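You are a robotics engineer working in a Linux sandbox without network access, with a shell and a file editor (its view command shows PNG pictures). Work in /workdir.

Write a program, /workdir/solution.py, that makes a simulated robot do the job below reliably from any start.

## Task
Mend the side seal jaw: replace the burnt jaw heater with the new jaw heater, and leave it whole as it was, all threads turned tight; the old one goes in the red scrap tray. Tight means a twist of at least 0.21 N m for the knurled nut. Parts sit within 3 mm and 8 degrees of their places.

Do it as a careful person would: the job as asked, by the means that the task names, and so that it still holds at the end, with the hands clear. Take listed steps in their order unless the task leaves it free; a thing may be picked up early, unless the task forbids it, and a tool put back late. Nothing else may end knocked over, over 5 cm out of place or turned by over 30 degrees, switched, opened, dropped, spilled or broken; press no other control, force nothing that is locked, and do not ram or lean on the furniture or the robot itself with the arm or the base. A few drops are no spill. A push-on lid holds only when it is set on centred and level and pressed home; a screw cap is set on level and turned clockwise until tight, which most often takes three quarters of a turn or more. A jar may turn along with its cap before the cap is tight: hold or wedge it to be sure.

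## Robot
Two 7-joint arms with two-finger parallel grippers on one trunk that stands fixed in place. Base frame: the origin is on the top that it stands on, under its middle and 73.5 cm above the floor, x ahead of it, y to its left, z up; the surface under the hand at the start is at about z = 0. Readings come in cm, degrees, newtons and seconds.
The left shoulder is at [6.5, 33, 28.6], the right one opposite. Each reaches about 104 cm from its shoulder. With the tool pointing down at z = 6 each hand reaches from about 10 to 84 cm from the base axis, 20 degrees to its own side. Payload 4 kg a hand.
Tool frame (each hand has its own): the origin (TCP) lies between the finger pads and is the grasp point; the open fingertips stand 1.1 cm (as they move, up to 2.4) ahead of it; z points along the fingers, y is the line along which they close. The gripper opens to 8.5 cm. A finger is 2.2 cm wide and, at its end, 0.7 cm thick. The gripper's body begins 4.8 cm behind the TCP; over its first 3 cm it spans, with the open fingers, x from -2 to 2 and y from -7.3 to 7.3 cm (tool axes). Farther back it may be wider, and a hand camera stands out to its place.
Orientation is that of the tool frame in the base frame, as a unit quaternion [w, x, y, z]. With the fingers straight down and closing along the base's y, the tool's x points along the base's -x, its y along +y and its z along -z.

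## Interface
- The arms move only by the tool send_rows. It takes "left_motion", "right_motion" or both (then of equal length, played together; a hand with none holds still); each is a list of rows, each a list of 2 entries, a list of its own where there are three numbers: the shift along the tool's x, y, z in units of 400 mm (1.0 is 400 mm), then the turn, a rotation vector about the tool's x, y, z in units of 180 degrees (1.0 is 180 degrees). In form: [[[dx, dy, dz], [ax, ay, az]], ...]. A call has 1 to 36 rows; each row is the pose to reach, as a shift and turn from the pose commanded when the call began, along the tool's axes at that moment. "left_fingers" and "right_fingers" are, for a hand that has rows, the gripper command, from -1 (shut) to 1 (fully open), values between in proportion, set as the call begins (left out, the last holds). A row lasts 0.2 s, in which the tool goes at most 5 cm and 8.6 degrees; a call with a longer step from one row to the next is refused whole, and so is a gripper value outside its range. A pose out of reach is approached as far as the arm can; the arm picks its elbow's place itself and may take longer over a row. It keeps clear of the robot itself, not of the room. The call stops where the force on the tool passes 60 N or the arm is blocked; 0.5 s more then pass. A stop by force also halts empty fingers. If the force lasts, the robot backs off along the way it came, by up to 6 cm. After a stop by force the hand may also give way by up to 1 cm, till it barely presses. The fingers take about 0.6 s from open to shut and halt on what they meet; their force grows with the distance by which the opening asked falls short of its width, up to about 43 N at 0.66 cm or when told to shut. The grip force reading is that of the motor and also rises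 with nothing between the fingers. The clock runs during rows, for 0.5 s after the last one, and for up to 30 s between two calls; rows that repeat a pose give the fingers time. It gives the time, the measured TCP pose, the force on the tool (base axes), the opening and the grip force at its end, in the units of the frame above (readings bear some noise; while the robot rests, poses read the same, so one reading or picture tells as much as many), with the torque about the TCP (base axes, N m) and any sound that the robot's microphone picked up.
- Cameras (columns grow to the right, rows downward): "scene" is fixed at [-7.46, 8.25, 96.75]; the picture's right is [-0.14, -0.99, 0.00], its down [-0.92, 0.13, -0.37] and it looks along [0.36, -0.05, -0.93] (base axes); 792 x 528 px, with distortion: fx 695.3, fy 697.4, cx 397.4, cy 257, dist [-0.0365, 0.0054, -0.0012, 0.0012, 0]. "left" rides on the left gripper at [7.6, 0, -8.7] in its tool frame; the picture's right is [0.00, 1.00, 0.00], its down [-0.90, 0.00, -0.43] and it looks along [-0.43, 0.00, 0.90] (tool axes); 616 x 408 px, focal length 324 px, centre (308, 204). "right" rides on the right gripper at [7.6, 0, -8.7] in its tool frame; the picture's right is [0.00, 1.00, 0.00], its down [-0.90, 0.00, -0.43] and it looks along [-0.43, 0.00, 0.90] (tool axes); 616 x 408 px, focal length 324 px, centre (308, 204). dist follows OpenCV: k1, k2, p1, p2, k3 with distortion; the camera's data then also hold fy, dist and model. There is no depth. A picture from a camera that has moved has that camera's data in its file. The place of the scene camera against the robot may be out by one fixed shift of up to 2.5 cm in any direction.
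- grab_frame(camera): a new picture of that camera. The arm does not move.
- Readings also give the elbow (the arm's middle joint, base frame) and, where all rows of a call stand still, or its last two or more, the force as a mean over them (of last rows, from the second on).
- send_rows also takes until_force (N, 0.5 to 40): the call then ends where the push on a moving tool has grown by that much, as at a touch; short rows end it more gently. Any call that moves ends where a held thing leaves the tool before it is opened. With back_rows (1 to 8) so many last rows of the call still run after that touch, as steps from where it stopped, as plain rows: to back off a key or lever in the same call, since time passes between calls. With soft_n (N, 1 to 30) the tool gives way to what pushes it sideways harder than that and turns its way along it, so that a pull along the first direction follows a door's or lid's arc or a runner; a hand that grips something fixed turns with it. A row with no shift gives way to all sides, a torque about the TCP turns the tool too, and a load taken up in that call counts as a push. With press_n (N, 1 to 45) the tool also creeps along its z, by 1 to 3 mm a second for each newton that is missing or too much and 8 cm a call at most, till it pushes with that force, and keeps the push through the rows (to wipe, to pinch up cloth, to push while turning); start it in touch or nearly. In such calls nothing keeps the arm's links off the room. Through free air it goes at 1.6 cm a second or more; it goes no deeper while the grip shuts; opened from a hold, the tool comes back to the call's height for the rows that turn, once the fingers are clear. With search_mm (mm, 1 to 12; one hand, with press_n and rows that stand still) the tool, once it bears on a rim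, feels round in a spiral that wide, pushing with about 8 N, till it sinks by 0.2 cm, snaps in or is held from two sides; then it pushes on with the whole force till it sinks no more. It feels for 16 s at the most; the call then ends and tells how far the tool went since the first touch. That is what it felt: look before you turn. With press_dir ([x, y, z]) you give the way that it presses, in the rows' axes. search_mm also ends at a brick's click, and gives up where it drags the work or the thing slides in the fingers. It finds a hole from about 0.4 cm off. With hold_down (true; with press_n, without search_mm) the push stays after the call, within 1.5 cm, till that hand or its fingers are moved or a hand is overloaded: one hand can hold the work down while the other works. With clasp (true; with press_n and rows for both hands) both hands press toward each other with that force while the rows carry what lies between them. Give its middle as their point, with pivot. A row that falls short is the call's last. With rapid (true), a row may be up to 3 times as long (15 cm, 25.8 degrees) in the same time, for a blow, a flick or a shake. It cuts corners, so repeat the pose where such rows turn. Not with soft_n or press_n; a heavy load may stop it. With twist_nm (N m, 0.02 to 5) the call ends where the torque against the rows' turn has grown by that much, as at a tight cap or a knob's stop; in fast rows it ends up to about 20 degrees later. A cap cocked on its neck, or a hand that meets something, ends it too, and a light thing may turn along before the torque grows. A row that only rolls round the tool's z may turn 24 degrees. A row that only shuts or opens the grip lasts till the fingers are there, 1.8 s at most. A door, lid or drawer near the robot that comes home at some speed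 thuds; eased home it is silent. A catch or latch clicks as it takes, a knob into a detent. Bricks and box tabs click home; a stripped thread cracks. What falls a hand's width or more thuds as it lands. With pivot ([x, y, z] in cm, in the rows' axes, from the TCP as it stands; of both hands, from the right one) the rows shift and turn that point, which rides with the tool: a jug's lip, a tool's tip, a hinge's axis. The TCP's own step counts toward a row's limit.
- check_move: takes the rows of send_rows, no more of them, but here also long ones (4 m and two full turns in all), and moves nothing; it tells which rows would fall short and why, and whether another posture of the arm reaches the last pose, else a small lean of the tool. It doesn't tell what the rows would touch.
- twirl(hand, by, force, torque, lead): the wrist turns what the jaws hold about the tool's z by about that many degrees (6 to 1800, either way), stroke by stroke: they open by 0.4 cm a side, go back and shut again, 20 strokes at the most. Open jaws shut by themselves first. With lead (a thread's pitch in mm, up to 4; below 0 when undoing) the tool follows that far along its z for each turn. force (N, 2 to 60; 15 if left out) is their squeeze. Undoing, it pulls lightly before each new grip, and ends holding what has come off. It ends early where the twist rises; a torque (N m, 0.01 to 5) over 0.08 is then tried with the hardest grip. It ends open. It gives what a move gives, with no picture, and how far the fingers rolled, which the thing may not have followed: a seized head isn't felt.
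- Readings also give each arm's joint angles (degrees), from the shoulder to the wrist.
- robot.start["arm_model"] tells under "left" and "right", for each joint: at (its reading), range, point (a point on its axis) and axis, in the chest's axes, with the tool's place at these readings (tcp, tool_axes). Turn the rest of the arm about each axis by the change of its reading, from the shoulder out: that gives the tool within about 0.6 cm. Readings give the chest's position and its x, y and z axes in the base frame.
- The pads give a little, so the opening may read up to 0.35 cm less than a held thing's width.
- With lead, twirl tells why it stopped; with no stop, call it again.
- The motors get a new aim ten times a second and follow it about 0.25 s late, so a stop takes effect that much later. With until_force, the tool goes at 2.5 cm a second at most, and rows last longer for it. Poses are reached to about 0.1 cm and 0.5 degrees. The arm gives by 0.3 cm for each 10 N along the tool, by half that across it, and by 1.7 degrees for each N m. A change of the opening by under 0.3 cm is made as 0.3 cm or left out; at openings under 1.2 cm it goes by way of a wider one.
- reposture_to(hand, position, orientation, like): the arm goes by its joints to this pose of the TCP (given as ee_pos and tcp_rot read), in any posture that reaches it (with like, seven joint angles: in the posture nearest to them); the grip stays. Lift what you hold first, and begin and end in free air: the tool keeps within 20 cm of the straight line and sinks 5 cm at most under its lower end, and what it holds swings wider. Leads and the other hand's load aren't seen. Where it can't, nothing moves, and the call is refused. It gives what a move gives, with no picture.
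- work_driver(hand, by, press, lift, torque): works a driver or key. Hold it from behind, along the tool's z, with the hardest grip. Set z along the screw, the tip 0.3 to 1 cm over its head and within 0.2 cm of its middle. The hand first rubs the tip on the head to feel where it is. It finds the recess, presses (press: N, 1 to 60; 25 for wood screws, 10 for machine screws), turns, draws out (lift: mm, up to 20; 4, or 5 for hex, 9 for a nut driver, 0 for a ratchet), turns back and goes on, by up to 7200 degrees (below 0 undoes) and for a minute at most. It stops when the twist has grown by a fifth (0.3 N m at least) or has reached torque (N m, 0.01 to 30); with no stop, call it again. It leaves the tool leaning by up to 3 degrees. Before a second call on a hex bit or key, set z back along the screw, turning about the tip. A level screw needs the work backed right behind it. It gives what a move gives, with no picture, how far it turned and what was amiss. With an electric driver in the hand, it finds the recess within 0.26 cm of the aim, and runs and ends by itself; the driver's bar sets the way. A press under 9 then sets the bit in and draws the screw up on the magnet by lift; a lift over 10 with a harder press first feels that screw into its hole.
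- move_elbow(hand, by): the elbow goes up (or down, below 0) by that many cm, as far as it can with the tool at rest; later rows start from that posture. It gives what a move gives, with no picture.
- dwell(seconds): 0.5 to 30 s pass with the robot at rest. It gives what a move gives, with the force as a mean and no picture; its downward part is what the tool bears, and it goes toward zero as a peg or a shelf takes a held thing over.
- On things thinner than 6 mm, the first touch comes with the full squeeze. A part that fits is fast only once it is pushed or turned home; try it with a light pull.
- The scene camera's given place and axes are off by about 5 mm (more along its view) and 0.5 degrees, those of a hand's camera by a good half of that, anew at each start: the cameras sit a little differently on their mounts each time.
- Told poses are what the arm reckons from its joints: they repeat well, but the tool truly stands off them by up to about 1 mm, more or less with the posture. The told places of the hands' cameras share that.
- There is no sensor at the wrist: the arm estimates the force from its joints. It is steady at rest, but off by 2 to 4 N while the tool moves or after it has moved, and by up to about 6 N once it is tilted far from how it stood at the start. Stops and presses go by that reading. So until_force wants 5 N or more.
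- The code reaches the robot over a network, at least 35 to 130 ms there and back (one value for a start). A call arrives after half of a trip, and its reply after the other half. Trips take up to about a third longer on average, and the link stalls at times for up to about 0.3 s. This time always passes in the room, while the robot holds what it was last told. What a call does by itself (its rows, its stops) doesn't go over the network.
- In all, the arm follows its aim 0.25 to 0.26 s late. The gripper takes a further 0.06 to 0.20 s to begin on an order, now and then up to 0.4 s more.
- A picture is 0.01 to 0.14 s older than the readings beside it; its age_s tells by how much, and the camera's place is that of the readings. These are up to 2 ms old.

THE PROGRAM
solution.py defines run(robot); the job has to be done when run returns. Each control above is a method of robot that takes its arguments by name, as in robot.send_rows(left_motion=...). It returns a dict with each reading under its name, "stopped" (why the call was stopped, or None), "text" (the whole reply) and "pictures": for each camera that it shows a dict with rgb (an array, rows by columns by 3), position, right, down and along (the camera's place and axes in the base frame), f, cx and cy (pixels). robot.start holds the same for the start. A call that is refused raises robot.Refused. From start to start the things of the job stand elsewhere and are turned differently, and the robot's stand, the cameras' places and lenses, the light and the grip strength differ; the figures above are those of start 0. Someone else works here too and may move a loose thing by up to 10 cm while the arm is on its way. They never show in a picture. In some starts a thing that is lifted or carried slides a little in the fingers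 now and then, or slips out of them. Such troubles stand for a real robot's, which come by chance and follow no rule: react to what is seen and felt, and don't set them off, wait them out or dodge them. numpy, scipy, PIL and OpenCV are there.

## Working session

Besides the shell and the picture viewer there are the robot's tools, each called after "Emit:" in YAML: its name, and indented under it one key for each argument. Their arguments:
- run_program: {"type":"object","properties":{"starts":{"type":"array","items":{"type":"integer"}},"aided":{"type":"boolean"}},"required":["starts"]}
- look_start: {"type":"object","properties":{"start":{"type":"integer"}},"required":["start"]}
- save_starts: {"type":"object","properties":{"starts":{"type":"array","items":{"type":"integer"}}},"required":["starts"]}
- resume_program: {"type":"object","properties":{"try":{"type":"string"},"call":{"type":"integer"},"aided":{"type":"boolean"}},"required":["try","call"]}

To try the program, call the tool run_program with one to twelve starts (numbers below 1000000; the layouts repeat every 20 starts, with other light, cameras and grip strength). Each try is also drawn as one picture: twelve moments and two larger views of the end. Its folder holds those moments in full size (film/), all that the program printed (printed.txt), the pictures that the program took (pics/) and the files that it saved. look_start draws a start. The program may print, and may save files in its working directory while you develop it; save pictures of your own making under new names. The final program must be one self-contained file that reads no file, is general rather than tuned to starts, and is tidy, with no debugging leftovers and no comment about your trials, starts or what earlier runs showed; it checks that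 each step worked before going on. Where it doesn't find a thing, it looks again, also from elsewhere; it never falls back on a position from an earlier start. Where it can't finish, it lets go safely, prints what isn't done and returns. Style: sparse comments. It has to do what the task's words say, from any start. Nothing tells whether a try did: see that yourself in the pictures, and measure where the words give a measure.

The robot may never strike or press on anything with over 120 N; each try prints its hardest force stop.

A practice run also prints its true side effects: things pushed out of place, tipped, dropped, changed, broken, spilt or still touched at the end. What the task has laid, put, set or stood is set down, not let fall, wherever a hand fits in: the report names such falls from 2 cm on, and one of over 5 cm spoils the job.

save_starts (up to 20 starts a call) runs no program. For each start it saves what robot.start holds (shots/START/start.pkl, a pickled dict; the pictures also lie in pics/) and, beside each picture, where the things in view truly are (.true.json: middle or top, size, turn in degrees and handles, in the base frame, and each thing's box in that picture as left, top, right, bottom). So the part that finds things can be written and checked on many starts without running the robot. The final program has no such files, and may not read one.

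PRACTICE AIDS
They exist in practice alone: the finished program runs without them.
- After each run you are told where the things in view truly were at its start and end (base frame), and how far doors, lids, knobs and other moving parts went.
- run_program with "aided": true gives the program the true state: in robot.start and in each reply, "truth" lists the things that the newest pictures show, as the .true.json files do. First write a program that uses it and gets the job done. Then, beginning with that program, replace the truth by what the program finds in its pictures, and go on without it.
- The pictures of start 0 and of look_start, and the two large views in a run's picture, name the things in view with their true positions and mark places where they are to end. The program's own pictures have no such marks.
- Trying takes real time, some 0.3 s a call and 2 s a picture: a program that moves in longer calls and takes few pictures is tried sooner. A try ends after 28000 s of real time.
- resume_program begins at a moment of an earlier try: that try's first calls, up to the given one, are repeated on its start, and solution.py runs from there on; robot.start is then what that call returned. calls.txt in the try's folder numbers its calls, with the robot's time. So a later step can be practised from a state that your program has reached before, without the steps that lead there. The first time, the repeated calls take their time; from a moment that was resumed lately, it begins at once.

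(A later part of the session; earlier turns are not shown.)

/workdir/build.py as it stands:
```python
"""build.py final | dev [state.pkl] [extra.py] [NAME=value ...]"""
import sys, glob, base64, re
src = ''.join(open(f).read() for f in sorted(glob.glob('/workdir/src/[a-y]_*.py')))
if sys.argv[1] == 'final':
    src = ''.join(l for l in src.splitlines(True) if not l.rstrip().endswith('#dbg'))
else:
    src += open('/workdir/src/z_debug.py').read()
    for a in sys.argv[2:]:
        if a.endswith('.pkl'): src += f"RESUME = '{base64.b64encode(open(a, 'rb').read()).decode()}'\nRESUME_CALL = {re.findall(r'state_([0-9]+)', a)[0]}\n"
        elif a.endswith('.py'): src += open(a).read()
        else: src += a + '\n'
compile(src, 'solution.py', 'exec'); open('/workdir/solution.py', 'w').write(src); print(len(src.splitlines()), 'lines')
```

```bash
cd /workdir && timeout 500 python3 dev/fake.py 0 1 2>&1 | tail -8
```

```text
   [knurled nut falls 0.0 to [34.8 26.6  0.8] up [ 0. -0.  1.]]
   [knurled nut falls 0.0 to [34.3  1.9  0.8] up [ 0. -0.  1.]]
   [heat guard falls 0.0 to [18.8  7.5  1.4] up [-0. -0.  1.]]
   [terminal bar falls 0.0 to [29.3 -4.5  0.8] up [0. 0. 1.]]
   [burnt jaw heater falls 3.3 to [ 25.5 -23.7   1.2] up [0. 1. 0.]]
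The heater is replaced and both nuts are tight.
clock 578 cpu 27 views 58 [('knurl', [4.6, -0.0, 13.7], 1.0, 2160.0), ('knurl', [-4.6, 0.0, 13.7], 1.0, 2160.0), ('heat ', [0.0, 0.0, 11.5], 1.0, 0), ('termi', [0.0, 0.0, 11.8], 1.0, 0), ('burnt', [1.7, -0.0, 1.2], 0.0, 0), ('jaw h', [-2.1, 0.0, 7.2], 1.0, 0), ('jaw h', [2.1, 0.0, 7.2], 1.0, 0)]
```

```bash
cd /workdir && python3 build.py dev runs/016_start9/state_218.pkl && sed -n 215,222p runs/016_start9/calls.txt | cut -c1-200
```

```text
1546 lines
215 454.0 s send_rows
216 455.0 s send_rows
217 456.1 s send_rows
218 456.2 s grab_frame
219 457.8 s send_rows
220 458.5 s send_rows
221 458.6 s grab_frame
222 460.0 s send_rows
```

Emit:
resume_program:
  try: "016_start9"
  call: 218
  aided: true

```text
start 9: the program ran to its end; ended at 1068 s after 264 calls; force stops 0; side effects: none; picture: runs/017_start9/film.png
truly, at the start (base frame, cm): side seal jaw middle [22.7, 16.3, 7.2], turned -138.0 degrees; jaw heater middle [51.0, -9.7, 5.0], turned -118.0 degrees; jaw heater middle [21.2, 14.9, 7.2], turned -138.0 degrees; heat probe middle [22.7, 16.3, 7.9], turned -138.0 degrees; terminal bar middle [22.7, 16.3, 11.8], turned -138.0 degrees; heat guard middle [22.7, 16.3, 11.5], turned -138.0 degrees; knurled nut middle [26.1, 19.4, 13.7], turned -138.0 degrees; knurled nut middle [19.4, 13.2, 13.7], turned -138.0 degrees; burnt jaw heater middle [24.3, 17.7, 7.2], turned -138.0 degrees; red scrap tray top [30.5, -12.0, 0.4], turned -90.0 degrees; scrap tray middle [30.5, -12.0, 2.5], turned -90.0 degrees; heater holder middle [47.8, -15.7, 1.7], turned -118.0 degrees; leaflet middle [59.0, 20.8, 13.3], turned -94.0 degrees
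truly, at the end (base frame, cm): side seal jaw middle [22.8, 16.2, 7.2], turned -137.0 degrees; jaw heater middle [24.3, 17.6, 7.2], turned -103.0 degrees; jaw heater middle [21.2, 14.8, 7.2], turned -137.0 degrees; heat probe middle [22.8, 16.2, 7.9], turned -137.0 degrees; terminal bar middle [22.8, 16.2, 11.7], turned -138.0 degrees; heat guard middle [22.7, 16.2, 11.5], turned -138.0 degrees; knurled nut middle [26.1, 19.3, 13.7], turned 45.0 degrees; knurled nut middle [19.4, 13.1, 13.7], turned -67.0 degrees; burnt jaw heater middle [31.1, -11.6, 1.1], turned 177.0 degrees; red scrap tray top [30.5, -12.0, 0.4], turned -90.0 degrees; scrap tray middle [30.5, -12.0, 2.5], turned -90.0 degrees; leaflet middle [59.0, 20.8, 13.3], turned -94.0 degrees
The heater is replaced and both nuts are tight.
```

```bash
cd /workdir && sed -n 1,110p runs/017_start9/log.txt | cut -c1-210
```

```text
STEP fit the terminal bar call 218 t 456.2
  219 t457.7 send_rows r n4 [26.08, 10.61, 15.47] yp[-139.0, 0.0] g5.51 F[2.8, -0.6, -0.8] J[68, 32, 4, 93, -3, 56, -22]   
  220 t458.4 send_rows r n1 [26.15, 10.7, 14.11] yp[-139.0, -0.0] g5.51 F[2.7, -0.1, -0.6] J[68, 33, 4, 94, -3, 53, -22]   
  221 t458.4 grab_frame r n [26.15, 10.7, 14.11] yp[-139.0, -0.0] g5.51 F[2.7, -0.1, -0.6] J[68, 33, 4, 94, -3, 53, -22]   view 0
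sight terminal bar [26.13, 10.69, 1.4] u [0.65, -0.76, 0.0] score 0.92 sup 0.95 err [0.03, -0.01, -0.0] tilt 90 dyaw -0.4
  222 t463.2 send_rows r n1 [26.19, 10.72, 15.59] yp[-139.0, -0.0] g5.56 F[0.3, -1.9, -2.2] J[68, 32, 4, 93, -3, 55, -22]   
  223 t465.6 send_rows r n9 [26.07, 10.65, 14.76] yp[-205.0, 0.0] g0.0 F[1.0, 0.8, -0.4] J[79, 33, 22, 94, -15, 56, -77]   
  224 t466.8 send_rows r n3 [26.21, 10.69, 10.39] yp[-204.0, 0.0] g0.0 F[3.1, -1.7, 0.5] J[78, 37, 20, 97, -16, 49, -75]   
  225 t471.5 send_rows r n27 [26.21, 10.72, 5.13] yp[-205.0, 0.0] g0.0 F[0.9, -2.3, 0.4] J[77, 42, 18, 99, -18, 42, -74] until_force stopped in row 21 (right hand): the force on the tool changed by as much as w
  226 t473.6 send_rows r n8 [28.91, 12.27, 5.09] yp[-205.0, -0.0] g0.0 F[0.4, -1.2, 7.6] J[75, 44, 18, 94, -18, 44, -73]   
  227 t475.2 send_rows r n5 [28.8, 12.1, 8.65] yp[-205.0, -0.0] g0.0 F[1.1, -0.9, -0.9] J[76, 41, 20, 92, -16, 49, -74]   
  228 t476.2 send_rows r n2 [28.86, 12.06, 12.12] yp[-205.0, -0.0] g0.0 F[2.0, -2.1, -0.3] J[76, 38, 21, 90, -15, 54, -75]   
  229 t477.3 send_rows r n3 [28.25, 11.86, 13.42] yp[-216.0, -0.0] g8.53 F[1.5, -1.1, 0.1] J[78, 37, 24, 91, -17, 56, -86]   
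  230 t477.3 grab_frame r n [28.25, 11.86, 13.42] yp[-216.0, -0.0] g8.53 F[1.5, -1.1, 0.1] J[78, 37, 24, 91, -17, 56, -86]   view 1
  231 t481.0 send_rows r n15 [28.3, 11.76, 14.58] yp[-116.0, 0.0] g8.53 F[2.0, -2.0, -0.4] J[63, 35, -1, 89, 0, 56, 0]   
  232 t481.8 send_rows r n1 [28.2, 11.79, 13.46] yp[-117.0, 0.0] g8.53 F[2.0, -0.5, -1.0] J[63, 36, -1, 90, 0, 54, 0]   
  233 t481.8 grab_frame r n [28.2, 11.79, 13.46] yp[-117.0, 0.0] g8.53 F[2.0, -0.5, -1.0] J[63, 36, -1, 90, 0, 54, 0]   view 2
  234 t482.6 send_rows r n1 [28.26, 11.75, 14.66] yp[-117.0, 0.0] g8.53 F[-0.1, -1.8, -1.7] J[63, 35, -1, 89, 0, 56, 0]   
  235 t486.0 send_rows r n14 [28.22, 11.9, 14.06] yp[-16.0, -0.0] g8.53 F[0.9, -0.4, -0.2] J[46, 39, -28, 89, 20, 57, 84]   
  236 t486.8 send_rows r n1 [28.27, 11.76, 13.36] yp[-16.0, -0.0] g8.53 F[1.3, -0.5, 0.1] J[46, 39, -28, 90, 21, 56, 83]   
  237 t486.8 grab_frame r n [28.27, 11.76, 13.36] yp[-16.0, -0.0] g8.53 F[1.3, -0.5, 0.1] J[46, 39, -28, 90, 21, 56, 83]   view 3
examine terminal bar [28.75, 12.04, 1.4] u [0.65, -0.76, 0.0] score 0.88 sup 0.87 err [0.05, -0.06, -0.0] tilt 90 dyaw -0.4
leaning terminal bar [28.75, 12.03, 1.39] u [0.65, -0.76, 0.0] score 0.88 sup 0.87 err [0.05, -0.07, -0.01] tilt 90 dyaw -0.4
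seen 111 True terminal bar [28.75, 12.04, 1.4] u [0.65, -0.76, 0.0] score 0.88  err [0.05, -0.06, -0.0] tilt 90 dyaw -0.4
  238 t490.6 send_rows r n1 [28.27, 11.76, 14.06] yp[-16.0, -0.0] g8.53 F[0.4, -1.2, -1.7] J[46, 38, -28, 89, 20, 57, 84]   
  239 t498.5 send_rows r n36 [31.17, -45.3, 32.92] yp[-192.0, -0.0] g8.53 F[0.1, -1.9, -0.7] J[-9, -5, 16, 107, 1, 77, 13]   
  240 t500.1 send_rows r n5 [31.99, -54.89, 35.95] yp[-220.0, 0.0] g8.53 F[2.0, -1.0, 0.6] J[-18, 4, 25, 93, -2, 84, 2]   
  241 t504.6 send_rows l n19 [22.66, 16.21, 29.0] yp[-225.0, 0.0] g8.53 F[0.1, 0.9, -2.2] J[25, -8, -17, 117, -2, 71, 4]   
  242 t505.4 send_rows l n1 [22.87, 16.13, 29.01] yp[-225.0, 0.0] g8.53 F[-0.6, 0.2, -1.8] J[25, -8, -16, 117, -2, 71, 4]   
  243 t505.4 grab_frame l n [22.87, 16.13, 29.01] yp[-225.0, 0.0] g8.53 F[-0.6, 0.2, -1.8] J[25, -8, -16, 117, -2, 71, 4]   view 4
sight jaw [22.86, 16.25, -0.0] u [-0.0, 0.0, 1.0] score 0.84 sup 0.85 err [0.06, 0.05, 0.0] tilt 0 dyaw -0.2
  244 t508.3 send_rows l n11 [22.82, 16.23, 20.99] yp[65.0, 0.0] g8.53 F[-0.6, -0.4, -1.2] J[31, -2, -13, 128, 0, 53, 71]   
  245 t508.3 grab_frame l n [22.82, 16.23, 20.99] yp[65.0, 0.0] g8.53 F[-0.6, -0.4, -1.2] J[31, -2, -13, 128, 0, 53, 71]   view 5
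  246 t511.2 send_rows l n11 [22.85, 16.26, 20.96] yp[-225.0, -0.0] g8.53 F[-0.7, 0.2, -1.8] J[28, -2, -15, 128, -1, 53, 2]   
  247 t511.2 grab_frame l n [22.85, 16.26, 20.96] yp[-225.0, -0.0] g8.53 F[-0.7, 0.2, -1.8] J[28, -2, -15, 128, -1, 53, 2]   view 6
  248 t514.1 send_rows l n11 [22.87, 16.26, 21.02] yp[-155.0, -0.0] g8.53 F[0.4, 0.2, -1.5] J[26, -2, -18, 128, 0, 54, -69]   
  249 t514.1 grab_frame l n [22.87, 16.26, 21.02] yp[-155.0, -0.0] g8.53 F[0.4, 0.2, -1.5] J[26, -2, -18, 128, 0, 54, -69]   view 7
calibrate jaw [22.73, 16.19, -0.0] u [-0.0, 0.0, 1.0] score 0.83 sup 0.85 err [-0.07, -0.01, 0.0] tilt 0 dyaw -0.2
  250 t520.4 send_rows l n25 [31.59, 14.37, 17.85] yp[40.0, -30.0] g2.81 F[1.3, 0.1, -1.1] J[8, 24, -7, 113, -24, 64, 140]   
  251 t522.1 send_rows l n6 [31.5, 14.41, 7.49] yp[41.0, -30.0] g2.81 F[1.0, 0.9, 0.1] J[6, 36, -9, 118, -26, 46, 146]   
  252 t524.1 send_rows l n7 [31.54, 14.44, 4.07] yp[41.0, -30.0] g2.81 F[-0.7, 1.4, 0.6] J[6, 41, -9, 119, -28, 41, 150] until_force   
  253 t524.1 grab_frame l n [31.54, 14.44, 4.07] yp[41.0, -30.0] g2.81 F[-0.7, 1.4, 0.6] J[6, 41, -9, 119, -28, 41, 150]   view 8
shows terminal bar 0.91 terminal bar [28.68, 12.08, 1.4] u [0.65, -0.76, 0.0] score 0.89 sup 0.91 err [-0.02, -0.02, -0.0] tilt 90 dyaw -0.2
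  254 t525.4 send_rows l n1 [31.54, 14.45, 4.1] yp[41.0, -31.0] g1.61 F[-0.7, 1.3, 1.2] J[6, 42, -9, 119, -28, 42, 151]   
  255 t527.8 send_rows l n7 [31.51, 14.42, 11.79] yp[41.0, -30.0] g1.61 F[2.0, 3.7, -0.5] J[6, 31, -9, 117, -25, 54, 144]   
  256 t531.0 send_rows l n13 [40.34, 6.44, 25.96] yp[-260.0, -30.0] g1.61 F[-0.3, -0.3, -1.6] J[17, 10, -3, 114, -37, 46, 84]   
  257 t533.5 send_rows l n10 [40.31, 6.68, 6.98] yp[-259.0, -30.0] g1.61 F[1.0, -1.7, -1.9] J[1, 37, -25, 127, -78, 12, 136]   
  258 t533.5 grab_frame l n [40.31, 6.68, 6.98] yp[-259.0, -30.0] g1.61 F[1.0, -1.7, -1.9] J[1, 37, -25, 127, -78, 12, 136]   view 9
hold terminal bar [40.92, 3.12, 4.39] u [0.98, 0.19, -0.0] score 0.95 sup 0.95 err [-0.08, 0.02, 0.09] tilt 89 dyaw 0.8
  259 t537.7 send_rows l n20 [40.4, 6.57, 4.07] yp[-259.0, -30.0] g1.61 F[-0.7, 1.0, 0.7] J[7, 40, -17, 128, -100, 16, 159] until_force stopped in row 17 (left hand): the force on the tool changed by as much as
  260 t538.7 send_rows l n1 [40.41, 6.57, 4.06] yp[-259.0, -30.0] g3.43 F[-0.6, 0.7, 0.2] J[7, 40, -17, 128, -100, 16, 159]   
  261 t541.5 send_rows l n10 [40.19, 6.64, 27.73] yp[-259.0, -31.0] g3.43 F[0.1, 1.9, 0.0] J[20, 8, 1, 112, -36, 49, 81]   
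  262 t544.0 send_rows l n10 [41.19, 2.98, 26.43] yp[40.0, 0.0] g8.53 F[-0.1, 0.9, -1.1] J[37, 23, -5, 85, 2, 72, 98]   
  263 t546.2 send_rows l n7 [41.07, 3.09, 13.52] yp[40.0, -0.0] g8.53 F[-0.3, -0.2, -1.9] J[37, 32, -5, 98, 3, 51, 97]   
  264 t546.2 grab_frame l n [41.07, 3.09, 13.52] yp[40.0, -0.0] g8.53 F[-0.3, -0.2, -1.9] J[37, 32, -5, 98, 3, 51, 97]   view 10
  265 t548.0 send_rows l n6 [41.02, 3.11, 26.45] yp[40.0, -0.0] g8.53 F[0.8, 0.9, -1.6] J[36, 23, -6, 86, 3, 72, 98]   
  266 t551.6 send_rows l n15 [36.54, 6.87, 21.55] yp[-221.0, 0.0] g8.53 F[0.9, -1.7, -0.5] J[50, 18, 13, 103, -5, 60, 5]   
  267 t553.1 send_rows l n5 [36.58, 6.99, 13.42] yp[-221.0, 0.0] g8.53 F[-1.2, -1.4, -1.5] J[50, 25, 13, 110, -8, 45, 8]   
  268 t553.1 grab_frame l n [36.58, 6.99, 13.42] yp[-221.0, 0.0] g8.53 F[-1.2, -1.4, -1.5] J[50, 25, 13, 110, -8, 45, 8]   view 11
  269 t554.6 send_rows l n4 [36.5, 6.94, 21.67] yp[-221.0, 0.0] g8.53 F[-0.6, -0.4, -1.8] J[51, 18, 14, 103, -5, 60, 6]   
  270 t558.2 send_rows l n15 [38.86, 4.96, 26.41] yp[-120.0, -0.0] g8.53 F[1.1, 0.1, -2.1] J[66, 21, 36, 92, -13, 71, -87]   
  271 t560.3 send_rows l n7 [38.75, 5.01, 13.43] yp[-120.0, 0.0] g8.53 F[-1.0, -0.3, -0.5] J[62, 31, 32, 105, -21, 50, -79]   
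  272 t560.3 grab_frame l n [38.75, 5.01, 13.43] yp[-120.0, 0.0] g8.53 F[-1.0, -0.3, -0.5] J[62, 31, 32, 105, -21, 50, -79]   view 12
examine terminal bar [41.05, 2.96, 1.47] u [0.98, 0.18, -0.0] score 0.93 sup 0.84 err [-0.05, -0.04, 0.07] tilt 90 dyaw 0.6
leaning terminal bar [41.04, 2.96, 1.46] u [0.98, 0.18, -0.01] score 0.93 sup 0.83 err [-0.06, -0.04, 0.06] tilt 90 dyaw 0.5
seen 114 True terminal bar [41.05, 2.96, 1.47] u [0.98, 0.18, -0.0] score 0.93  err [-0.05, -0.04, 0.07] tilt 90 dyaw 0.6
  273 t564.5 send_rows l n6 [38.67, 5.0, 26.44] yp[-120.0, 0.0] g8.53 F[-0.3, -0.8, -0.9] J[66, 21, 36, 93, -13, 71, -87]   
  274 t570.2 send_rows l n26 [32.12, 54.85, 36.06] yp[-140.0, -0.0] g8.53 F[0.8, -2.1, -0.1] J[26, 6, 74, 94, -6, 84, 9]   
  275 t577.0 send_rows r n30 [40.19, 7.32, 27.93] yp[-79.0, 35.0] g3.8 F[1.7, -1.9, -0.9] J[60, 54, -8, 36, 29, 117, 42]   
  276 t579.8 send_rows r n11 [40.28, 7.06, 6.39] yp[-79.0, 35.0] g3.8 F[0.5, -0.4, -1.7] J[58, 65, -8, 54, 27, 92, 30]   
  277 t581.9 send_rows r n8 [40.23, 7.25, 2.81] yp[-79.0, 35.0] g3.8 F[-0.9, -2.0, -1.0] J[59, 68, -8, 54, 28, 89, 29] until_force   
  278 t581.9 grab_frame r n [40.23, 7.25, 2.81] yp[-79.0, 35.0] g3.8 F[-0.9, -2.0, -1.0] J[59, 68, -8, 54, 28, 89, 29]   view 13
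shows terminal bar 0.92 terminal bar [41.1, 3.13, 1.47] u [0.98, 0.18, -0.0] score 0.80 sup 0.92 err [0.0, 0.13, 0.07] tilt 90 dyaw 0.3
  279 t582.9 send_rows r n1 [40.3, 7.38, 2.82] yp[-79.0, 35.0] g3.77 F[2.0, -1.0, 0.7] J[59, 68, -8, 54, 28, 89, 29]   
  280 t584.0 send_rows r n1 [40.31, 7.39, 2.83] yp[-79.0, 35.0] g1.61 F[1.7, -0.5, -1.2] J[58, 68, -8, 54, 27, 88, 29]   
  281 t588.7 send_rows r n20 [40.23, 7.45, 26.29] yp[-79.0, 35.0] g1.61 F[0.9, -0.5, -1.6] J[60, 55, -8, 38, 28, 115, 41]   
  282 t594.9 send_rows r n23 [38.02, 5.35, 14.77] yp[-200.0, -55.0] g1.61 F[2.5, -1.0, -0.2] J[105, 50, 40, 101, 35, 47, -122]   
  283 t595.6 send_rows r n1 [38.03, 5.39, 13.0] yp[-200.0, -55.0] g1.61 F[2.6, 0.0, -2.0] J[104, 52, 38, 102, 37, 46, -125]   
  284 t595.6 grab_frame r n [38.03, 5.39, 13.0] yp[-200.0, -55.0] g1.61 F[2.6, 0.0, -2.0] J[104, 52, 38, 102, 37, 46, -125]   view 14
hold terminal bar [39.34, 4.84, 8.57] u [-0.34, -0.94, -0.0] score 0.82 sup 0.86 err [-0.06, -0.06, 0.17] tilt 90 dyaw 81.9
  285 t599.7 send_rows r n19 [38.04, 5.37, 10.26] yp[-200.0, -55.0] g1.61 F[2.6, -2.0, -0.9] J[103, 55, 36, 102, 38, 45, -129] until_force stopped in row 17 (right hand): the force on the tool changed by as muc
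  286 t600.7 send_rows r n1 [38.04, 5.37, 10.25] yp[-200.0, -55.0] g3.43 F[2.4, -1.8, -1.1] J[103, 55, 36, 102, 38, 45, -129]   
  287 t601.4 send_rows r n1 [38.03, 5.33, 12.04] yp[-200.0, -55.0] g3.43 F[1.7, -0.8, -1.7] J[103, 53, 37, 102, 38, 46, -127]   
  288 t604.3 send_rows r n11 [39.45, 4.94, 24.27] yp[-231.0, 0.0] g8.53 F[0.3, -0.7, 1.2] J[58, 30, 16, 80, -8, 72, -93]   
  289 t605.7 send_rows r n4 [39.36, 4.87, 17.73] yp[-231.0, 0.0] g8.53 F[1.6, 0.2, -0.6] J[58, 33, 15, 86, -10, 62, -92]   
  290 t605.7 grab_frame r n [39.36, 4.87, 17.73] yp[-231.0, 0.0] g8.53 F[1.6, 0.2, -0.6] J[58, 33, 15, 86, -10, 62, -92]   view 15
  291 t607.0 send_rows r n3 [39.41, 4.85, 24.23] yp[-231.0, 0.0] g8.53 F[0.7, -0.1, -0.3] J[58, 30, 16, 80, -8, 72, -93]   
  292 t610.3 send_rows r n14 [37.39, 2.69, 21.6] yp[-131.0, 0.0] g8.53 F[1.1, -0.4, -1.2] J[43, 28, -9, 88, 4, 65, -3]   
  293 t611.3 send_rows r n2 [37.4, 2.64, 17.81] yp[-131.0, 0.0] g8.53 F[1.1, -0.7, -0.4] J[43, 30, -9, 92, 5, 59, -4]   
  294 t611.3 grab_frame r n [37.4, 2.64, 17.81] yp[-131.0, 0.0] g8.53 F[1.1, -0.7, -0.4] J[43, 30, -9, 92, 5, 59, -4]   view 16
  295 t615.8 send_rows r n19 [39.4, 4.88, 17.83] yp[-32.0, 1.0] g8.53 F[1.7, -0.8, -1.1] J[30, 37, -33, 85, 22, 64, 82]   
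  296 t616.6 send_rows r n1 [39.41, 4.88, 17.82] yp[-32.0, 0.0] g8.53 F[1.5, -0.4, -1.0] J[29, 37, -33, 85, 22, 64, 82]   
  297 t616.6 grab_frame r n [39.41, 4.88, 17.82] yp[-32.0, 0.0] g8.53 F[1.5, -0.4, -1.0] J[29, 37, -33, 85, 22, 64, 82]   view 17
examine terminal bar [39.41, 4.84, 5.82] u [-0.34, -0.94, -0.0] score 0.76 sup 0.82 err [0.01, -0.06, 0.12] tilt 90 dyaw -58.3
leaning terminal bar [39.39, 4.81, 5.66] u [-0.34, -0.94, 0.0] score 0.87 sup 0.82 err [-0.01, -0.09, -0.04] tilt 90 dyaw -43.4
seen 76 True terminal bar [39.39, 4.81, 5.66] u [-0.34, -0.94, 0.0] score 0.87  err [-0.01, -0.09, -0.04] tilt 90 dyaw -43.4
  298 t622.0 send_rows r n13 [39.45, 4.87, 26.45] yp[-110.0, -0.0] g5.04 F[1.9, -1.3, -1.3] J[38, 30, -16, 76, 8, 75, 15]   
  299 t624.2 send_rows r n8 [39.31, 4.68, 10.83] yp[-110.0, 0.0] g5.04 F[2.3, -0.4, -0.9] J[40, 39, -13, 90, 10, 52, 13]   
  300 t626.2 send_rows r n7 [39.41, 4.77, 7.44] yp[-110.0, 0.0] g5.04 F[-0.3, -1.5, -2.4] J[41, 42, -12, 92, 11, 47, 12] until_force   
  301 t626.2 grab_frame r n [39.41, 4.77, 7.44] yp[-110.0, 0.0] g5.04 F[-0.3, -1.5, -2.4] J[41, 42, -12, 92, 11, 47, 12]   view 18
shows terminal bar 0.87 terminal bar [39.42, 4.8, 5.66] u [-0.33, -0.94, 0.0] score 0.84 sup 0.87 err [0.02, -0.1, -0.04] tilt 90 dyaw -43.2
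  302 t628.0 send_rows r n1 [39.39, 4.76, 7.47] yp[-110.0, 0.0] g3.12 F[2.7, 0.2, -0.8] J[41, 42, -12, 92, 11, 47, 12]   
  303 t631.5 send_rows r n14 [39.38, 4.73, 24.17] yp[-110.0, 0.0] g3.12 F[2.0, -0.2, 0.2] J[40, 30, -15, 79, 8, 72, 15]   
  304 t635.5 send_rows r n17 [38.4, 3.83, 21.62] yp[-230.0, 0.0] g3.12 F[1.0, -1.6, -0.7] J[57, 29, 13, 86, -7, 66, -92]   
  305 t637.4 send_rows r n6 [38.35, 3.72, 10.46] yp[-230.0, 0.0] g3.12 F[0.6, -1.2, 0.0] J[56, 37, 12, 95, -9, 49, -90]   
  306 t637.4 grab_frame r n [38.35, 3.72, 10.46] yp[-230.0, 0.0] g3.12 F[0.6, -1.2, 0.0] J[56, 37, 12, 95, -9, 49, -90]   view 19
hold terminal bar [38.38, 3.65, 8.75] u [-0.64, 0.76, 0.0] score 0.88 sup 0.91 err [-0.02, -0.05, 0.05] tilt 90 dyaw 54.9
  307 t641.9 send_rows r n20 [38.45, 3.87, 7.52] yp[-230.0, -0.0] g3.12 F[2.4, -0.4, 1.8] J[56, 40, 11, 96, -10, 45, -90] until_force stopped in row 19 (right hand): the force on the tool changed by as much as 
  308 t642.9 send_rows r n1 [38.44, 3.87, 7.5] yp[-230.0, -0.0] g4.97 F[2.7, 0.0, 1.4] J[56, 40, 11, 96, -10, 45, -90]   
  309 t645.2 send_rows r n7 [38.47, 3.8, 17.77] yp[-232.0, 0.0] g8.53 F[1.8, -1.7, 0.0] J[57, 32, 14, 89, -8, 60, -93]   
```

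View /workdir/runs/017_start9/film.png

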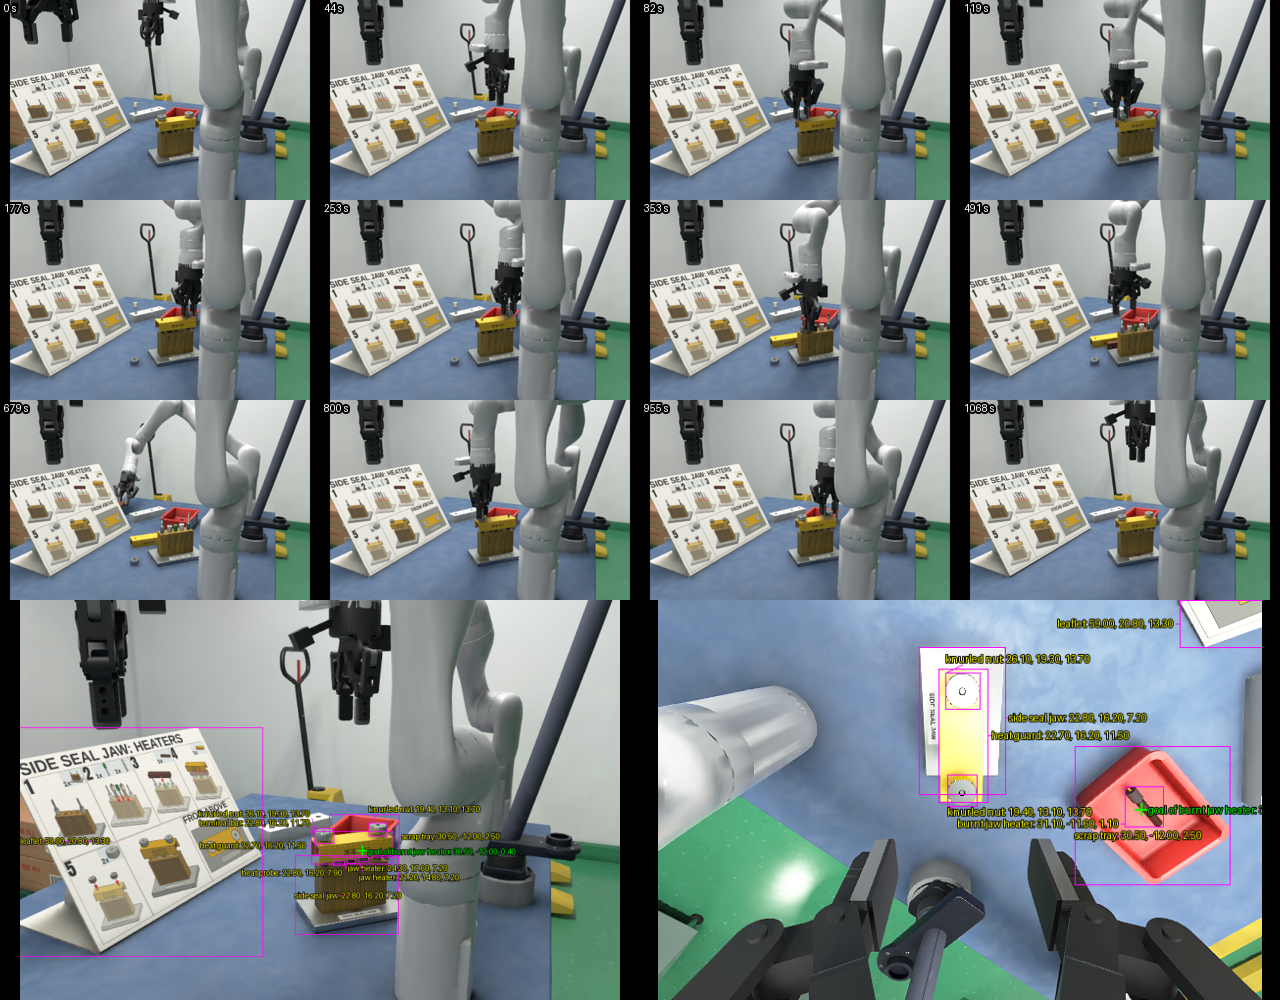

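```bash
cd /workdir && python3 build.py final && grep -n "dbg\|note(\|trace(" solution.py | head; cp solution.py old/solution_final_1.py
```

```text
1440 lines
```

Emit:
run_program:
  starts: [110,111,112,113,114,115,116,117,118,119]

```text
start 110: the program ran to its end; ended at 793 s after 336 calls; force stops 0; side effects: none; picture: runs/018_start110/film.png
truly, at the start (base frame, cm): side seal jaw middle [28.6, 1.2, 7.2], turned -146.0 degrees; jaw heater middle [43.2, -13.8, 5.0], turned -103.0 degrees; jaw heater middle [26.9, 0.0, 7.2], turned -146.0 degrees; heat probe middle [28.6, 1.2, 7.9], turned -146.0 degrees; heat guard middle [28.6, 1.2, 11.5], turned -146.0 degrees; knurled nut middle [32.4, 3.8, 13.7], turned -146.0 degrees; knurled nut middle [24.8, -1.4, 13.7], turned -146.0 degrees; burnt jaw heater middle [30.4, 2.4, 7.2], turned -146.0 degrees; red scrap tray top [25.5, -22.0, 0.4], turned -90.0 degrees; scrap tray middle [25.5, -22.0, 2.5], turned -90.0 degrees; heater holder middle [41.7, -20.4, 1.7], turned -103.0 degrees; leaflet middle [60.0, 6.6, 13.3], turned -93.0 degrees
truly, at the end (base frame, cm): side seal jaw middle [28.7, 1.3, 7.2], turned -146.0 degrees; jaw heater middle [30.4, 2.5, 7.2], turned -17.0 degrees; jaw heater middle [27.0, 0.1, 7.2], turned -146.0 degrees; heat probe middle [28.7, 1.2, 7.9], turned -146.0 degrees; heat guard middle [28.8, 1.3, 11.5], turned -146.0 degrees; knurled nut middle [32.5, 3.9, 13.7], turned 128.0 degrees; knurled nut middle [24.9, -1.3, 13.7], turned -101.0 degrees; burnt jaw heater middle [25.3, -24.2, 1.1], turned -169.0 degrees; red scrap tray top [25.5, -22.0, 0.4], turned -90.0 degrees; scrap tray middle [25.5, -22.0, 2.5], turned -90.0 degrees; leaflet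 middle [60.0, 6.6, 13.3], turned -93.0 degrees; heater holder middle [41.7, -20.4, 1.7], turned -103.0 degrees
The heater is replaced and both nuts are tight.

start 111: the program ran to its end; ended at 918 s after 400 calls; force stops 0; side effects: none; picture: runs/018_start111/film.png
truly, at the start (base frame, cm): side seal jaw middle [26.7, 13.1, 7.2], turned -129.0 degrees; jaw heater middle [45.6, -13.8, 5.0], turned -101.0 degrees; jaw heater middle [25.4, 11.4, 7.2], turned -129.0 degrees; terminal bar middle [26.7, 13.1, 11.8], turned -129.0 degrees; heat guard middle [26.7, 13.1, 11.5], turned -129.0 degrees; knurled nut middle [29.6, 16.7, 13.7], turned -129.0 degrees; knurled nut middle [23.8, 9.5, 13.7], turned -129.0 degrees; red scrap tray top [25.5, -17.0, 0.4], turned -90.0 degrees; leaflet middle [57.5, 22.4, 13.3], turned -79.0 degrees; scrap tray middle [25.5, -17.0, 2.5], turned -90.0 degrees; heater holder middle [44.3, -20.4, 1.7], turned -101.0 degrees
truly, at the end (base frame, cm): side seal jaw middle [26.7, 13.1, 7.2], turned -129.0 degrees; jaw heater middle [25.4, 11.4, 7.2], turned -129.0 degrees; terminal bar middle [26.7, 13.1, 11.7], turned -129.0 degrees; heat guard middle [26.7, 12.9, 11.5], turned -129.0 degrees; knurled nut middle [29.6, 16.6, 13.7], turned 97.0 degrees; knurled nut middle [23.8, 9.5, 13.7], turned -9.0 degrees; burnt jaw heater middle [25.5, -19.0, 1.1], turned -56.0 degrees; leaflet middle [57.5, 22.4, 13.3], turned -79.0 degrees; scrap tray middle [25.5, -17.0, 2.5], turned -90.0 degrees
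the first nut slipped out of the fingers; trying again
The heater is replaced and both nuts are tight.

start 112: the program ran to its end; ended at 966 s after 396 calls; force stops 0; side effects: none; picture: runs/018_start112/film.png
truly, at the start (base frame, cm): side seal jaw middle [42.2, 4.0, 7.2], turned -106.0 degrees; jaw heater middle [40.2, -14.6, 5.0], turned -68.0 degrees; jaw heater middle [41.6, 2.0, 7.2], turned -106.0 degrees; heat probe middle [42.2, 4.0, 7.9], turned -106.0 degrees; terminal bar middle [42.2, 4.0, 11.8], turned -106.0 degrees; heat guard middle [42.2, 4.0, 11.5], turned -106.0 degrees; knurled nut middle [43.5, 8.4, 13.7], turned -106.0 degrees; knurled nut middle [40.9, -0.4, 13.7], turned -106.0 degrees; burnt jaw heater middle [42.8, 6.0, 7.2], turned -106.0 degrees; red scrap tray top [22.7, -6.9, 0.4], turned 47.0 degrees; heater holder middle [42.7, -20.8, 1.7], turned -68.0 degrees; leaflet middle [60.5, 9.6, 13.3], turned -90.0 degrees; scrap tray middle [22.7, -6.9, 2.5], turned 47.0 degrees
truly, at the end (base frame, cm): side seal jaw middle [42.3, 4.0, 7.2], turned -106.0 degrees; jaw heater middle [42.9, 6.0, 7.2], turned -113.0 degrees; jaw heater middle [41.7, 2.0, 7.2], turned -106.0 degrees; heat probe middle [42.3, 4.0, 7.9], turned -107.0 degrees; terminal bar middle [42.2, 4.0, 11.7], turned -106.0 degrees; heat guard middle [42.3, 3.9, 11.5], turned -107.0 degrees; knurled nut middle [43.6, 8.4, 13.7], turned 64.0 degrees; knurled nut middle [41.0, -0.4, 13.7], turned 112.0 degrees; leaflet middle [60.5, 9.6, 13.3], turned -90.0 degrees; scrap tray middle [22.7, -6.9, 2.5], turned 47.0 degrees; heater holder middle [42.7, -20.8, 1.7], turned -68.0 degrees
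the second nut slipped out of the fingers; trying again
The heater is replaced and both nuts are tight.

start 113: the program ran to its end; ended at 810 s after 343 calls; force stops 0; side effects: none; picture: runs/018_start113/film.png
truly, at the start (base frame, cm): side seal jaw middle [26.2, 29.3, 7.2], turned -49.0 degrees; jaw heater middle [47.8, -6.7, 5.0], turned -92.0 degrees; terminal bar middle [26.2, 29.3, 11.8], turned -49.0 degrees; heat guard middle [26.2, 29.3, 11.5], turned -49.0 degrees; knurled nut middle [23.2, 32.8, 13.7], turned -49.0 degrees; knurled nut middle [29.2, 25.8, 13.7], turned -49.0 degrees; red scrap tray top [28.1, 2.3, 0.4], turned -91.0 degrees; scrap tray middle [28.1, 2.3, 2.5], turned -91.0 degrees; heater holder middle [47.5, -13.5, 1.7], turned -92.0 degrees; leaflet middle [62.7, 26.9, 13.3], turned -88.0 degrees
truly, at the end (base frame, cm): side seal jaw middle [26.2, 29.3, 7.2], turned -49.0 degrees; jaw heater middle [24.8, 30.9, 7.2], turned 6.0 degrees; terminal bar middle [26.2, 29.3, 11.7], turned -50.0 degrees; heat guard middle [26.2, 29.4, 11.5], turned -49.0 degrees; knurled nut middle [23.2, 32.8, 13.7], turned -95.0 degrees; knurled nut middle [29.2, 25.8, 13.7], turned 72.0 degrees; red scrap tray top [28.1, 2.3, 0.4], turned -91.0 degrees; scrap tray middle [28.1, 2.3, 2.5], turned -91.0 degrees; leaflet middle [62.7, 26.9, 13.3], turned -88.0 degrees
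The heater is replaced and both nuts are tight.

start 114: the program ran to its end; ended at 785 s after 327 calls; force stops 0; side effects: none; picture: runs/018_start114/film.png
truly, at the start (base frame, cm): side seal jaw middle [30.0, 30.4, 7.2], turned -111.0 degrees; jaw heater middle [42.3, -1.4, 5.0], turned -53.0 degrees; jaw heater middle [29.3, 28.5, 7.2], turned -111.0 degrees; heat probe middle [30.0, 30.4, 7.9], turned -111.0 degrees; terminal bar middle [30.0, 30.4, 11.8], turned -111.0 degrees; heat guard middle [30.0, 30.4, 11.5], turned -111.0 degrees; knurled nut middle [31.7, 34.7, 13.7], turned -111.0 degrees; knurled nut middle [28.4, 26.1, 13.7], turned -111.0 degrees; burnt jaw heater middle [30.8, 32.4, 7.2], turned -111.0 degrees; red scrap tray top [30.5, -7.0, 0.4], turned -90.0 degrees; leaflet middle [53.6, 32.9, 13.3], turned -100.0 degrees; scrap tray middle [30.5, -7.0, 2.5], turned -90.0 degrees; heater holder middle [46.4, -6.8, 1.7], turned -53.0 degrees
truly, at the end (base frame, cm): side seal jaw middle [30.0, 30.5, 7.2], turned -111.0 degrees; jaw heater middle [30.8, 32.5, 7.2], turned 60.0 degrees; jaw heater middle [29.4, 28.5, 7.2], turned -111.0 degrees; heat probe middle [30.1, 30.5, 7.9], turned -111.0 degrees; terminal bar middle [30.1, 30.5, 11.7], turned -111.0 degrees; heat guard middle [30.1, 30.6, 11.5], turned -111.0 degrees; knurled nut middle [31.7, 34.8, 13.7], turned 143.0 degrees; knurled nut middle [28.4, 26.2, 13.7], turned 68.0 degrees; burnt jaw heater middle [30.4, -5.6, 1.1], turned 86.0 degrees; red scrap tray top [30.5, -7.0, 0.4], turned -90.0 degrees; leaflet middle [53.6, 32.9, 13.3], turned -100.0 degrees
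The heater is replaced and both nuts are tight.

start 115: the program ran to its end; ended at 775 s after 335 calls; force stops 0; side effects: none; picture: runs/018_start115/film.png
truly, at the start (base frame, cm): side seal jaw middle [33.4, 0.2, 7.2], turned -168.0 degrees; jaw heater middle [47.0, -16.3, 5.0], turned -107.0 degrees; jaw heater middle [31.4, -0.2, 7.2], turned -168.0 degrees; terminal bar middle [33.4, 0.2, 11.8], turned -168.0 degrees; heat guard middle [33.4, 0.2, 11.5], turned -168.0 degrees; knurled nut middle [37.9, 1.2, 13.7], turned -168.0 degrees; knurled nut middle [28.9, -0.8, 13.7], turned -168.0 degrees; burnt jaw heater middle [35.5, 0.6, 7.2], turned -168.0 degrees; red scrap tray top [30.5, -27.0, 0.4], turned -90.0 degrees; heater holder middle [45.0, -22.8, 1.7], turned -107.0 degrees; leaflet middle [63.0, -5.0, 13.3], turned -94.0 degrees; scrap tray middle [30.5, -27.0, 2.5], turned -90.0 degrees
truly, at the end (base frame, cm): side seal jaw middle [33.3, 0.3, 7.2], turned -168.0 degrees; jaw heater middle [35.4, 0.7, 7.2], turned -44.0 degrees; jaw heater middle [31.3, -0.1, 7.2], turned -168.0 degrees; terminal bar middle [33.4, 0.4, 11.7], turned -169.0 degrees; heat guard middle [33.3, 0.3, 11.5], turned -168.0 degrees; knurled nut middle [37.8, 1.3, 13.7], turned -162.0 degrees; knurled nut middle [28.8, -0.6, 13.7], turned -14.0 degrees; burnt jaw heater middle [30.3, -28.5, 1.1], turned -160.0 degrees; red scrap tray top [30.5, -27.0, 0.4], turned -90.0 degrees; leaflet middle [63.0, -5.0, 13.3], turned -94.0 degrees; heater holder middle [45.0, -22.8, 1.7], turned -107.0 degrees; scrap tray middle [30.5, -27.0, 2.5], turned -90.0 degrees
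The heater is replaced and both nuts are tight.

start 116: the program ran to its end; ended at 807 s after 364 calls; force stops 0; side effects: none; picture: runs/018_start116/film.png
truly, at the start (base frame, cm): side seal jaw middle [24.0, 19.0, 7.2], turned -113.0 degrees; jaw heater middle [37.8, 2.0, 5.0], turned -67.0 degrees; terminal bar middle [24.0, 19.0, 11.8], turned -113.0 degrees; heat guard middle [24.0, 19.0, 11.5], turned -113.0 degrees; knurled nut middle [25.8, 23.3, 13.7], turned -113.0 degrees; knurled nut middle [22.2, 14.8, 13.7], turned -113.0 degrees; red scrap tray top [25.5, -12.0, 0.4], turned -90.0 degrees; heater holder middle [40.4, -4.3, 1.7], turned -67.0 degrees; leaflet middle [59.7, 16.9, 13.3], turned -86.0 degrees; scrap tray middle [25.5, -12.0, 2.5], turned -90.0 degrees
truly, at the end (base frame, cm): side seal jaw middle [24.0, 19.0, 7.2], turned -112.0 degrees; jaw heater middle [24.8, 20.9, 7.2], turned -48.0 degrees; terminal bar middle [24.1, 18.9, 11.7], turned -113.0 degrees; heat guard middle [24.1, 19.0, 11.5], turned -113.0 degrees; knurled nut middle [25.8, 23.2, 13.7], turned 39.0 degrees; knurled nut middle [22.3, 14.7, 13.7], turned 72.0 degrees; burnt jaw heater middle [25.6, -14.1, 1.1], turned -23.0 degrees; red scrap tray top [25.5, -12.0, 0.4], turned -90.0 degrees; heater holder middle [40.4, -4.3, 1.7], turned -67.0 degrees; leaflet middle [59.7, 16.9, 13.3], turned -86.0 degrees; scrap tray middle [25.5, -12.0, 2.5], turned -90.0 degrees
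the second nut slipped out of the fingers; trying again
The heater is replaced and both nuts are tight.

start 117: the program ran to its end; ended at 800 s after 334 calls; force stops 0; side effects: none; picture: runs/018_start117/film.png
truly, at the start (base frame, cm): side seal jaw middle [33.4, 11.4, 7.2], turned -117.0 degrees; jaw heater middle [41.9, -17.9, 5.0], turned -84.0 degrees; terminal bar middle [33.4, 11.4, 11.8], turned -117.0 degrees; heat guard middle [33.4, 11.4, 11.5], turned -117.0 degrees; knurled nut middle [35.5, 15.5, 13.7], turned -117.0 degrees; knurled nut middle [31.3, 7.3, 13.7], turned -117.0 degrees; red scrap tray top [29.2, -11.0, 0.4], turned 85.0 degrees; leaflet middle [61.2, -1.3, 13.3], turned -89.0 degrees; scrap tray middle [29.2, -11.0, 2.5], turned 85.0 degrees; heater holder middle [42.6, -24.6, 1.7], turned -84.0 degrees
truly, at the end (base frame, cm): side seal jaw middle [33.3, 11.4, 7.2], turned -117.0 degrees; terminal bar middle [33.3, 11.5, 11.7], turned -117.0 degrees; heat guard middle [33.2, 11.4, 11.5], turned -117.0 degrees; knurled nut middle [35.4, 15.5, 13.7], turned 147.0 degrees; knurled nut middle [31.2, 7.3, 13.7], turned -19.0 degrees; burnt jaw heater middle [29.0, -13.0, 1.1], turned -152.0 degrees; red scrap tray top [29.2, -11.0, 0.4], turned 85.0 degrees; scrap tray middle [29.2, -11.0, 2.5], turned 85.0 degrees; leaflet middle [61.2, -1.3, 13.3], turned -89.0 degrees
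The heater is replaced and both nuts are tight.

start 118: the program ran to its end; ended at 784 s after 347 calls; force stops 0; side effects: none; picture: runs/018_start118/film.png
truly, at the start (base frame, cm): side seal jaw middle [30.6, 30.0, 7.2], turned -47.0 degrees; jaw heater middle [46.7, -1.5, 5.0], turned -93.0 degrees; jaw heater middle [32.0, 28.4, 7.2], turned -47.0 degrees; heat probe middle [30.6, 30.0, 7.9], turned -47.0 degrees; terminal bar middle [30.6, 30.0, 11.8], turned -47.0 degrees; heat guard middle [30.6, 30.0, 11.5], turned -47.0 degrees; knurled nut middle [27.5, 33.4, 13.7], turned -47.0 degrees; knurled nut middle [33.7, 26.6, 13.7], turned -47.0 degrees; burnt jaw heater middle [29.2, 31.5, 7.2], turned -47.0 degrees; red scrap tray top [33.1, 0.2, 0.4], turned 75.0 degrees; scrap tray middle [33.1, 0.2, 2.5], turned 75.0 degrees; heater holder middle [46.3, -8.2, 1.7], turned -93.0 degrees; leaflet middle [59.8, 24.9, 13.3], turned -84.0 degrees
truly, at the end (base frame, cm): side seal jaw middle [30.5, 29.9, 7.2], turned -47.0 degrees; jaw heater middle [29.1, 31.4, 7.2], turned -101.0 degrees; jaw heater middle [31.9, 28.3, 7.2], turned -47.0 degrees; heat probe middle [30.5, 29.9, 7.9], turned -47.0 degrees; heat guard middle [30.5, 29.8, 11.5], turned -47.0 degrees; knurled nut middle [27.4, 33.3, 13.7], turned 174.0 degrees; knurled nut middle [33.7, 26.5, 13.7], turned 121.0 degrees; burnt jaw heater middle [33.4, 2.0, 1.1], turned 135.0 degrees; red scrap tray top [33.1, 0.2, 0.4], turned 75.0 degrees; leaflet middle [59.8, 24.9, 13.3], turned -84.0 degrees; scrap tray middle [33.1, 0.2, 2.5], turned 75.0 degrees
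the terminal bar is not between the fingers; trying again
The heater is replaced and both nuts are tight.

start 119: the program ran to its end; ended at 748 s after 334 calls; force stops 0; side effects: none; picture: runs/018_start119/film.png
truly, at the start (base frame, cm): side seal jaw middle [25.5, 3.2, 7.2], turned -45.0 degrees; jaw heater middle [37.5, -12.7, 5.0], turned -97.0 degrees; jaw heater middle [27.0, 1.7, 7.2], turned -45.0 degrees; heat probe middle [25.5, 3.2, 7.9], turned -45.0 degrees; heat guard middle [25.5, 3.2, 11.5], turned -45.0 degrees; knurled nut middle [22.2, 6.5, 13.7], turned -45.0 degrees; knurled nut middle [28.7, -0.1, 13.7], turned -45.0 degrees; burnt jaw heater middle [24.0, 4.7, 7.2], turned -45.0 degrees; leaflet middle [56.4, 24.6, 13.3], turned -102.0 degrees; heater holder middle [36.7, -19.4, 1.7], turned -97.0 degrees; scrap tray middle [25.5, -17.0, 2.5], turned -90.0 degrees
truly, at the end (base frame, cm): side seal jaw middle [25.5, 3.1, 7.2], turned -45.0 degrees; jaw heater middle [24.1, 4.6, 7.2], turned -86.0 degrees; jaw heater middle [27.0, 1.6, 7.2], turned -45.0 degrees; heat probe middle [25.5, 3.1, 7.9], turned -45.0 degrees; heat guard middle [25.6, 3.1, 11.5], turned -45.0 degrees; knurled nut middle [22.3, 6.4, 13.7], turned -132.0 degrees; knurled nut middle [28.8, -0.1, 13.7], turned 150.0 degrees; burnt jaw heater middle [25.4, -18.9, 1.1], turned -172.0 degrees; scrap tray middle [25.5, -17.0, 2.5], turned -90.0 degrees; heater holder middle [36.7, -19.4, 1.7], turned -97.0 degrees; leaflet middle [56.4, 24.6, 13.3], turned -102.0 degrees
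The heater is replaced and both nuts are tight.
```

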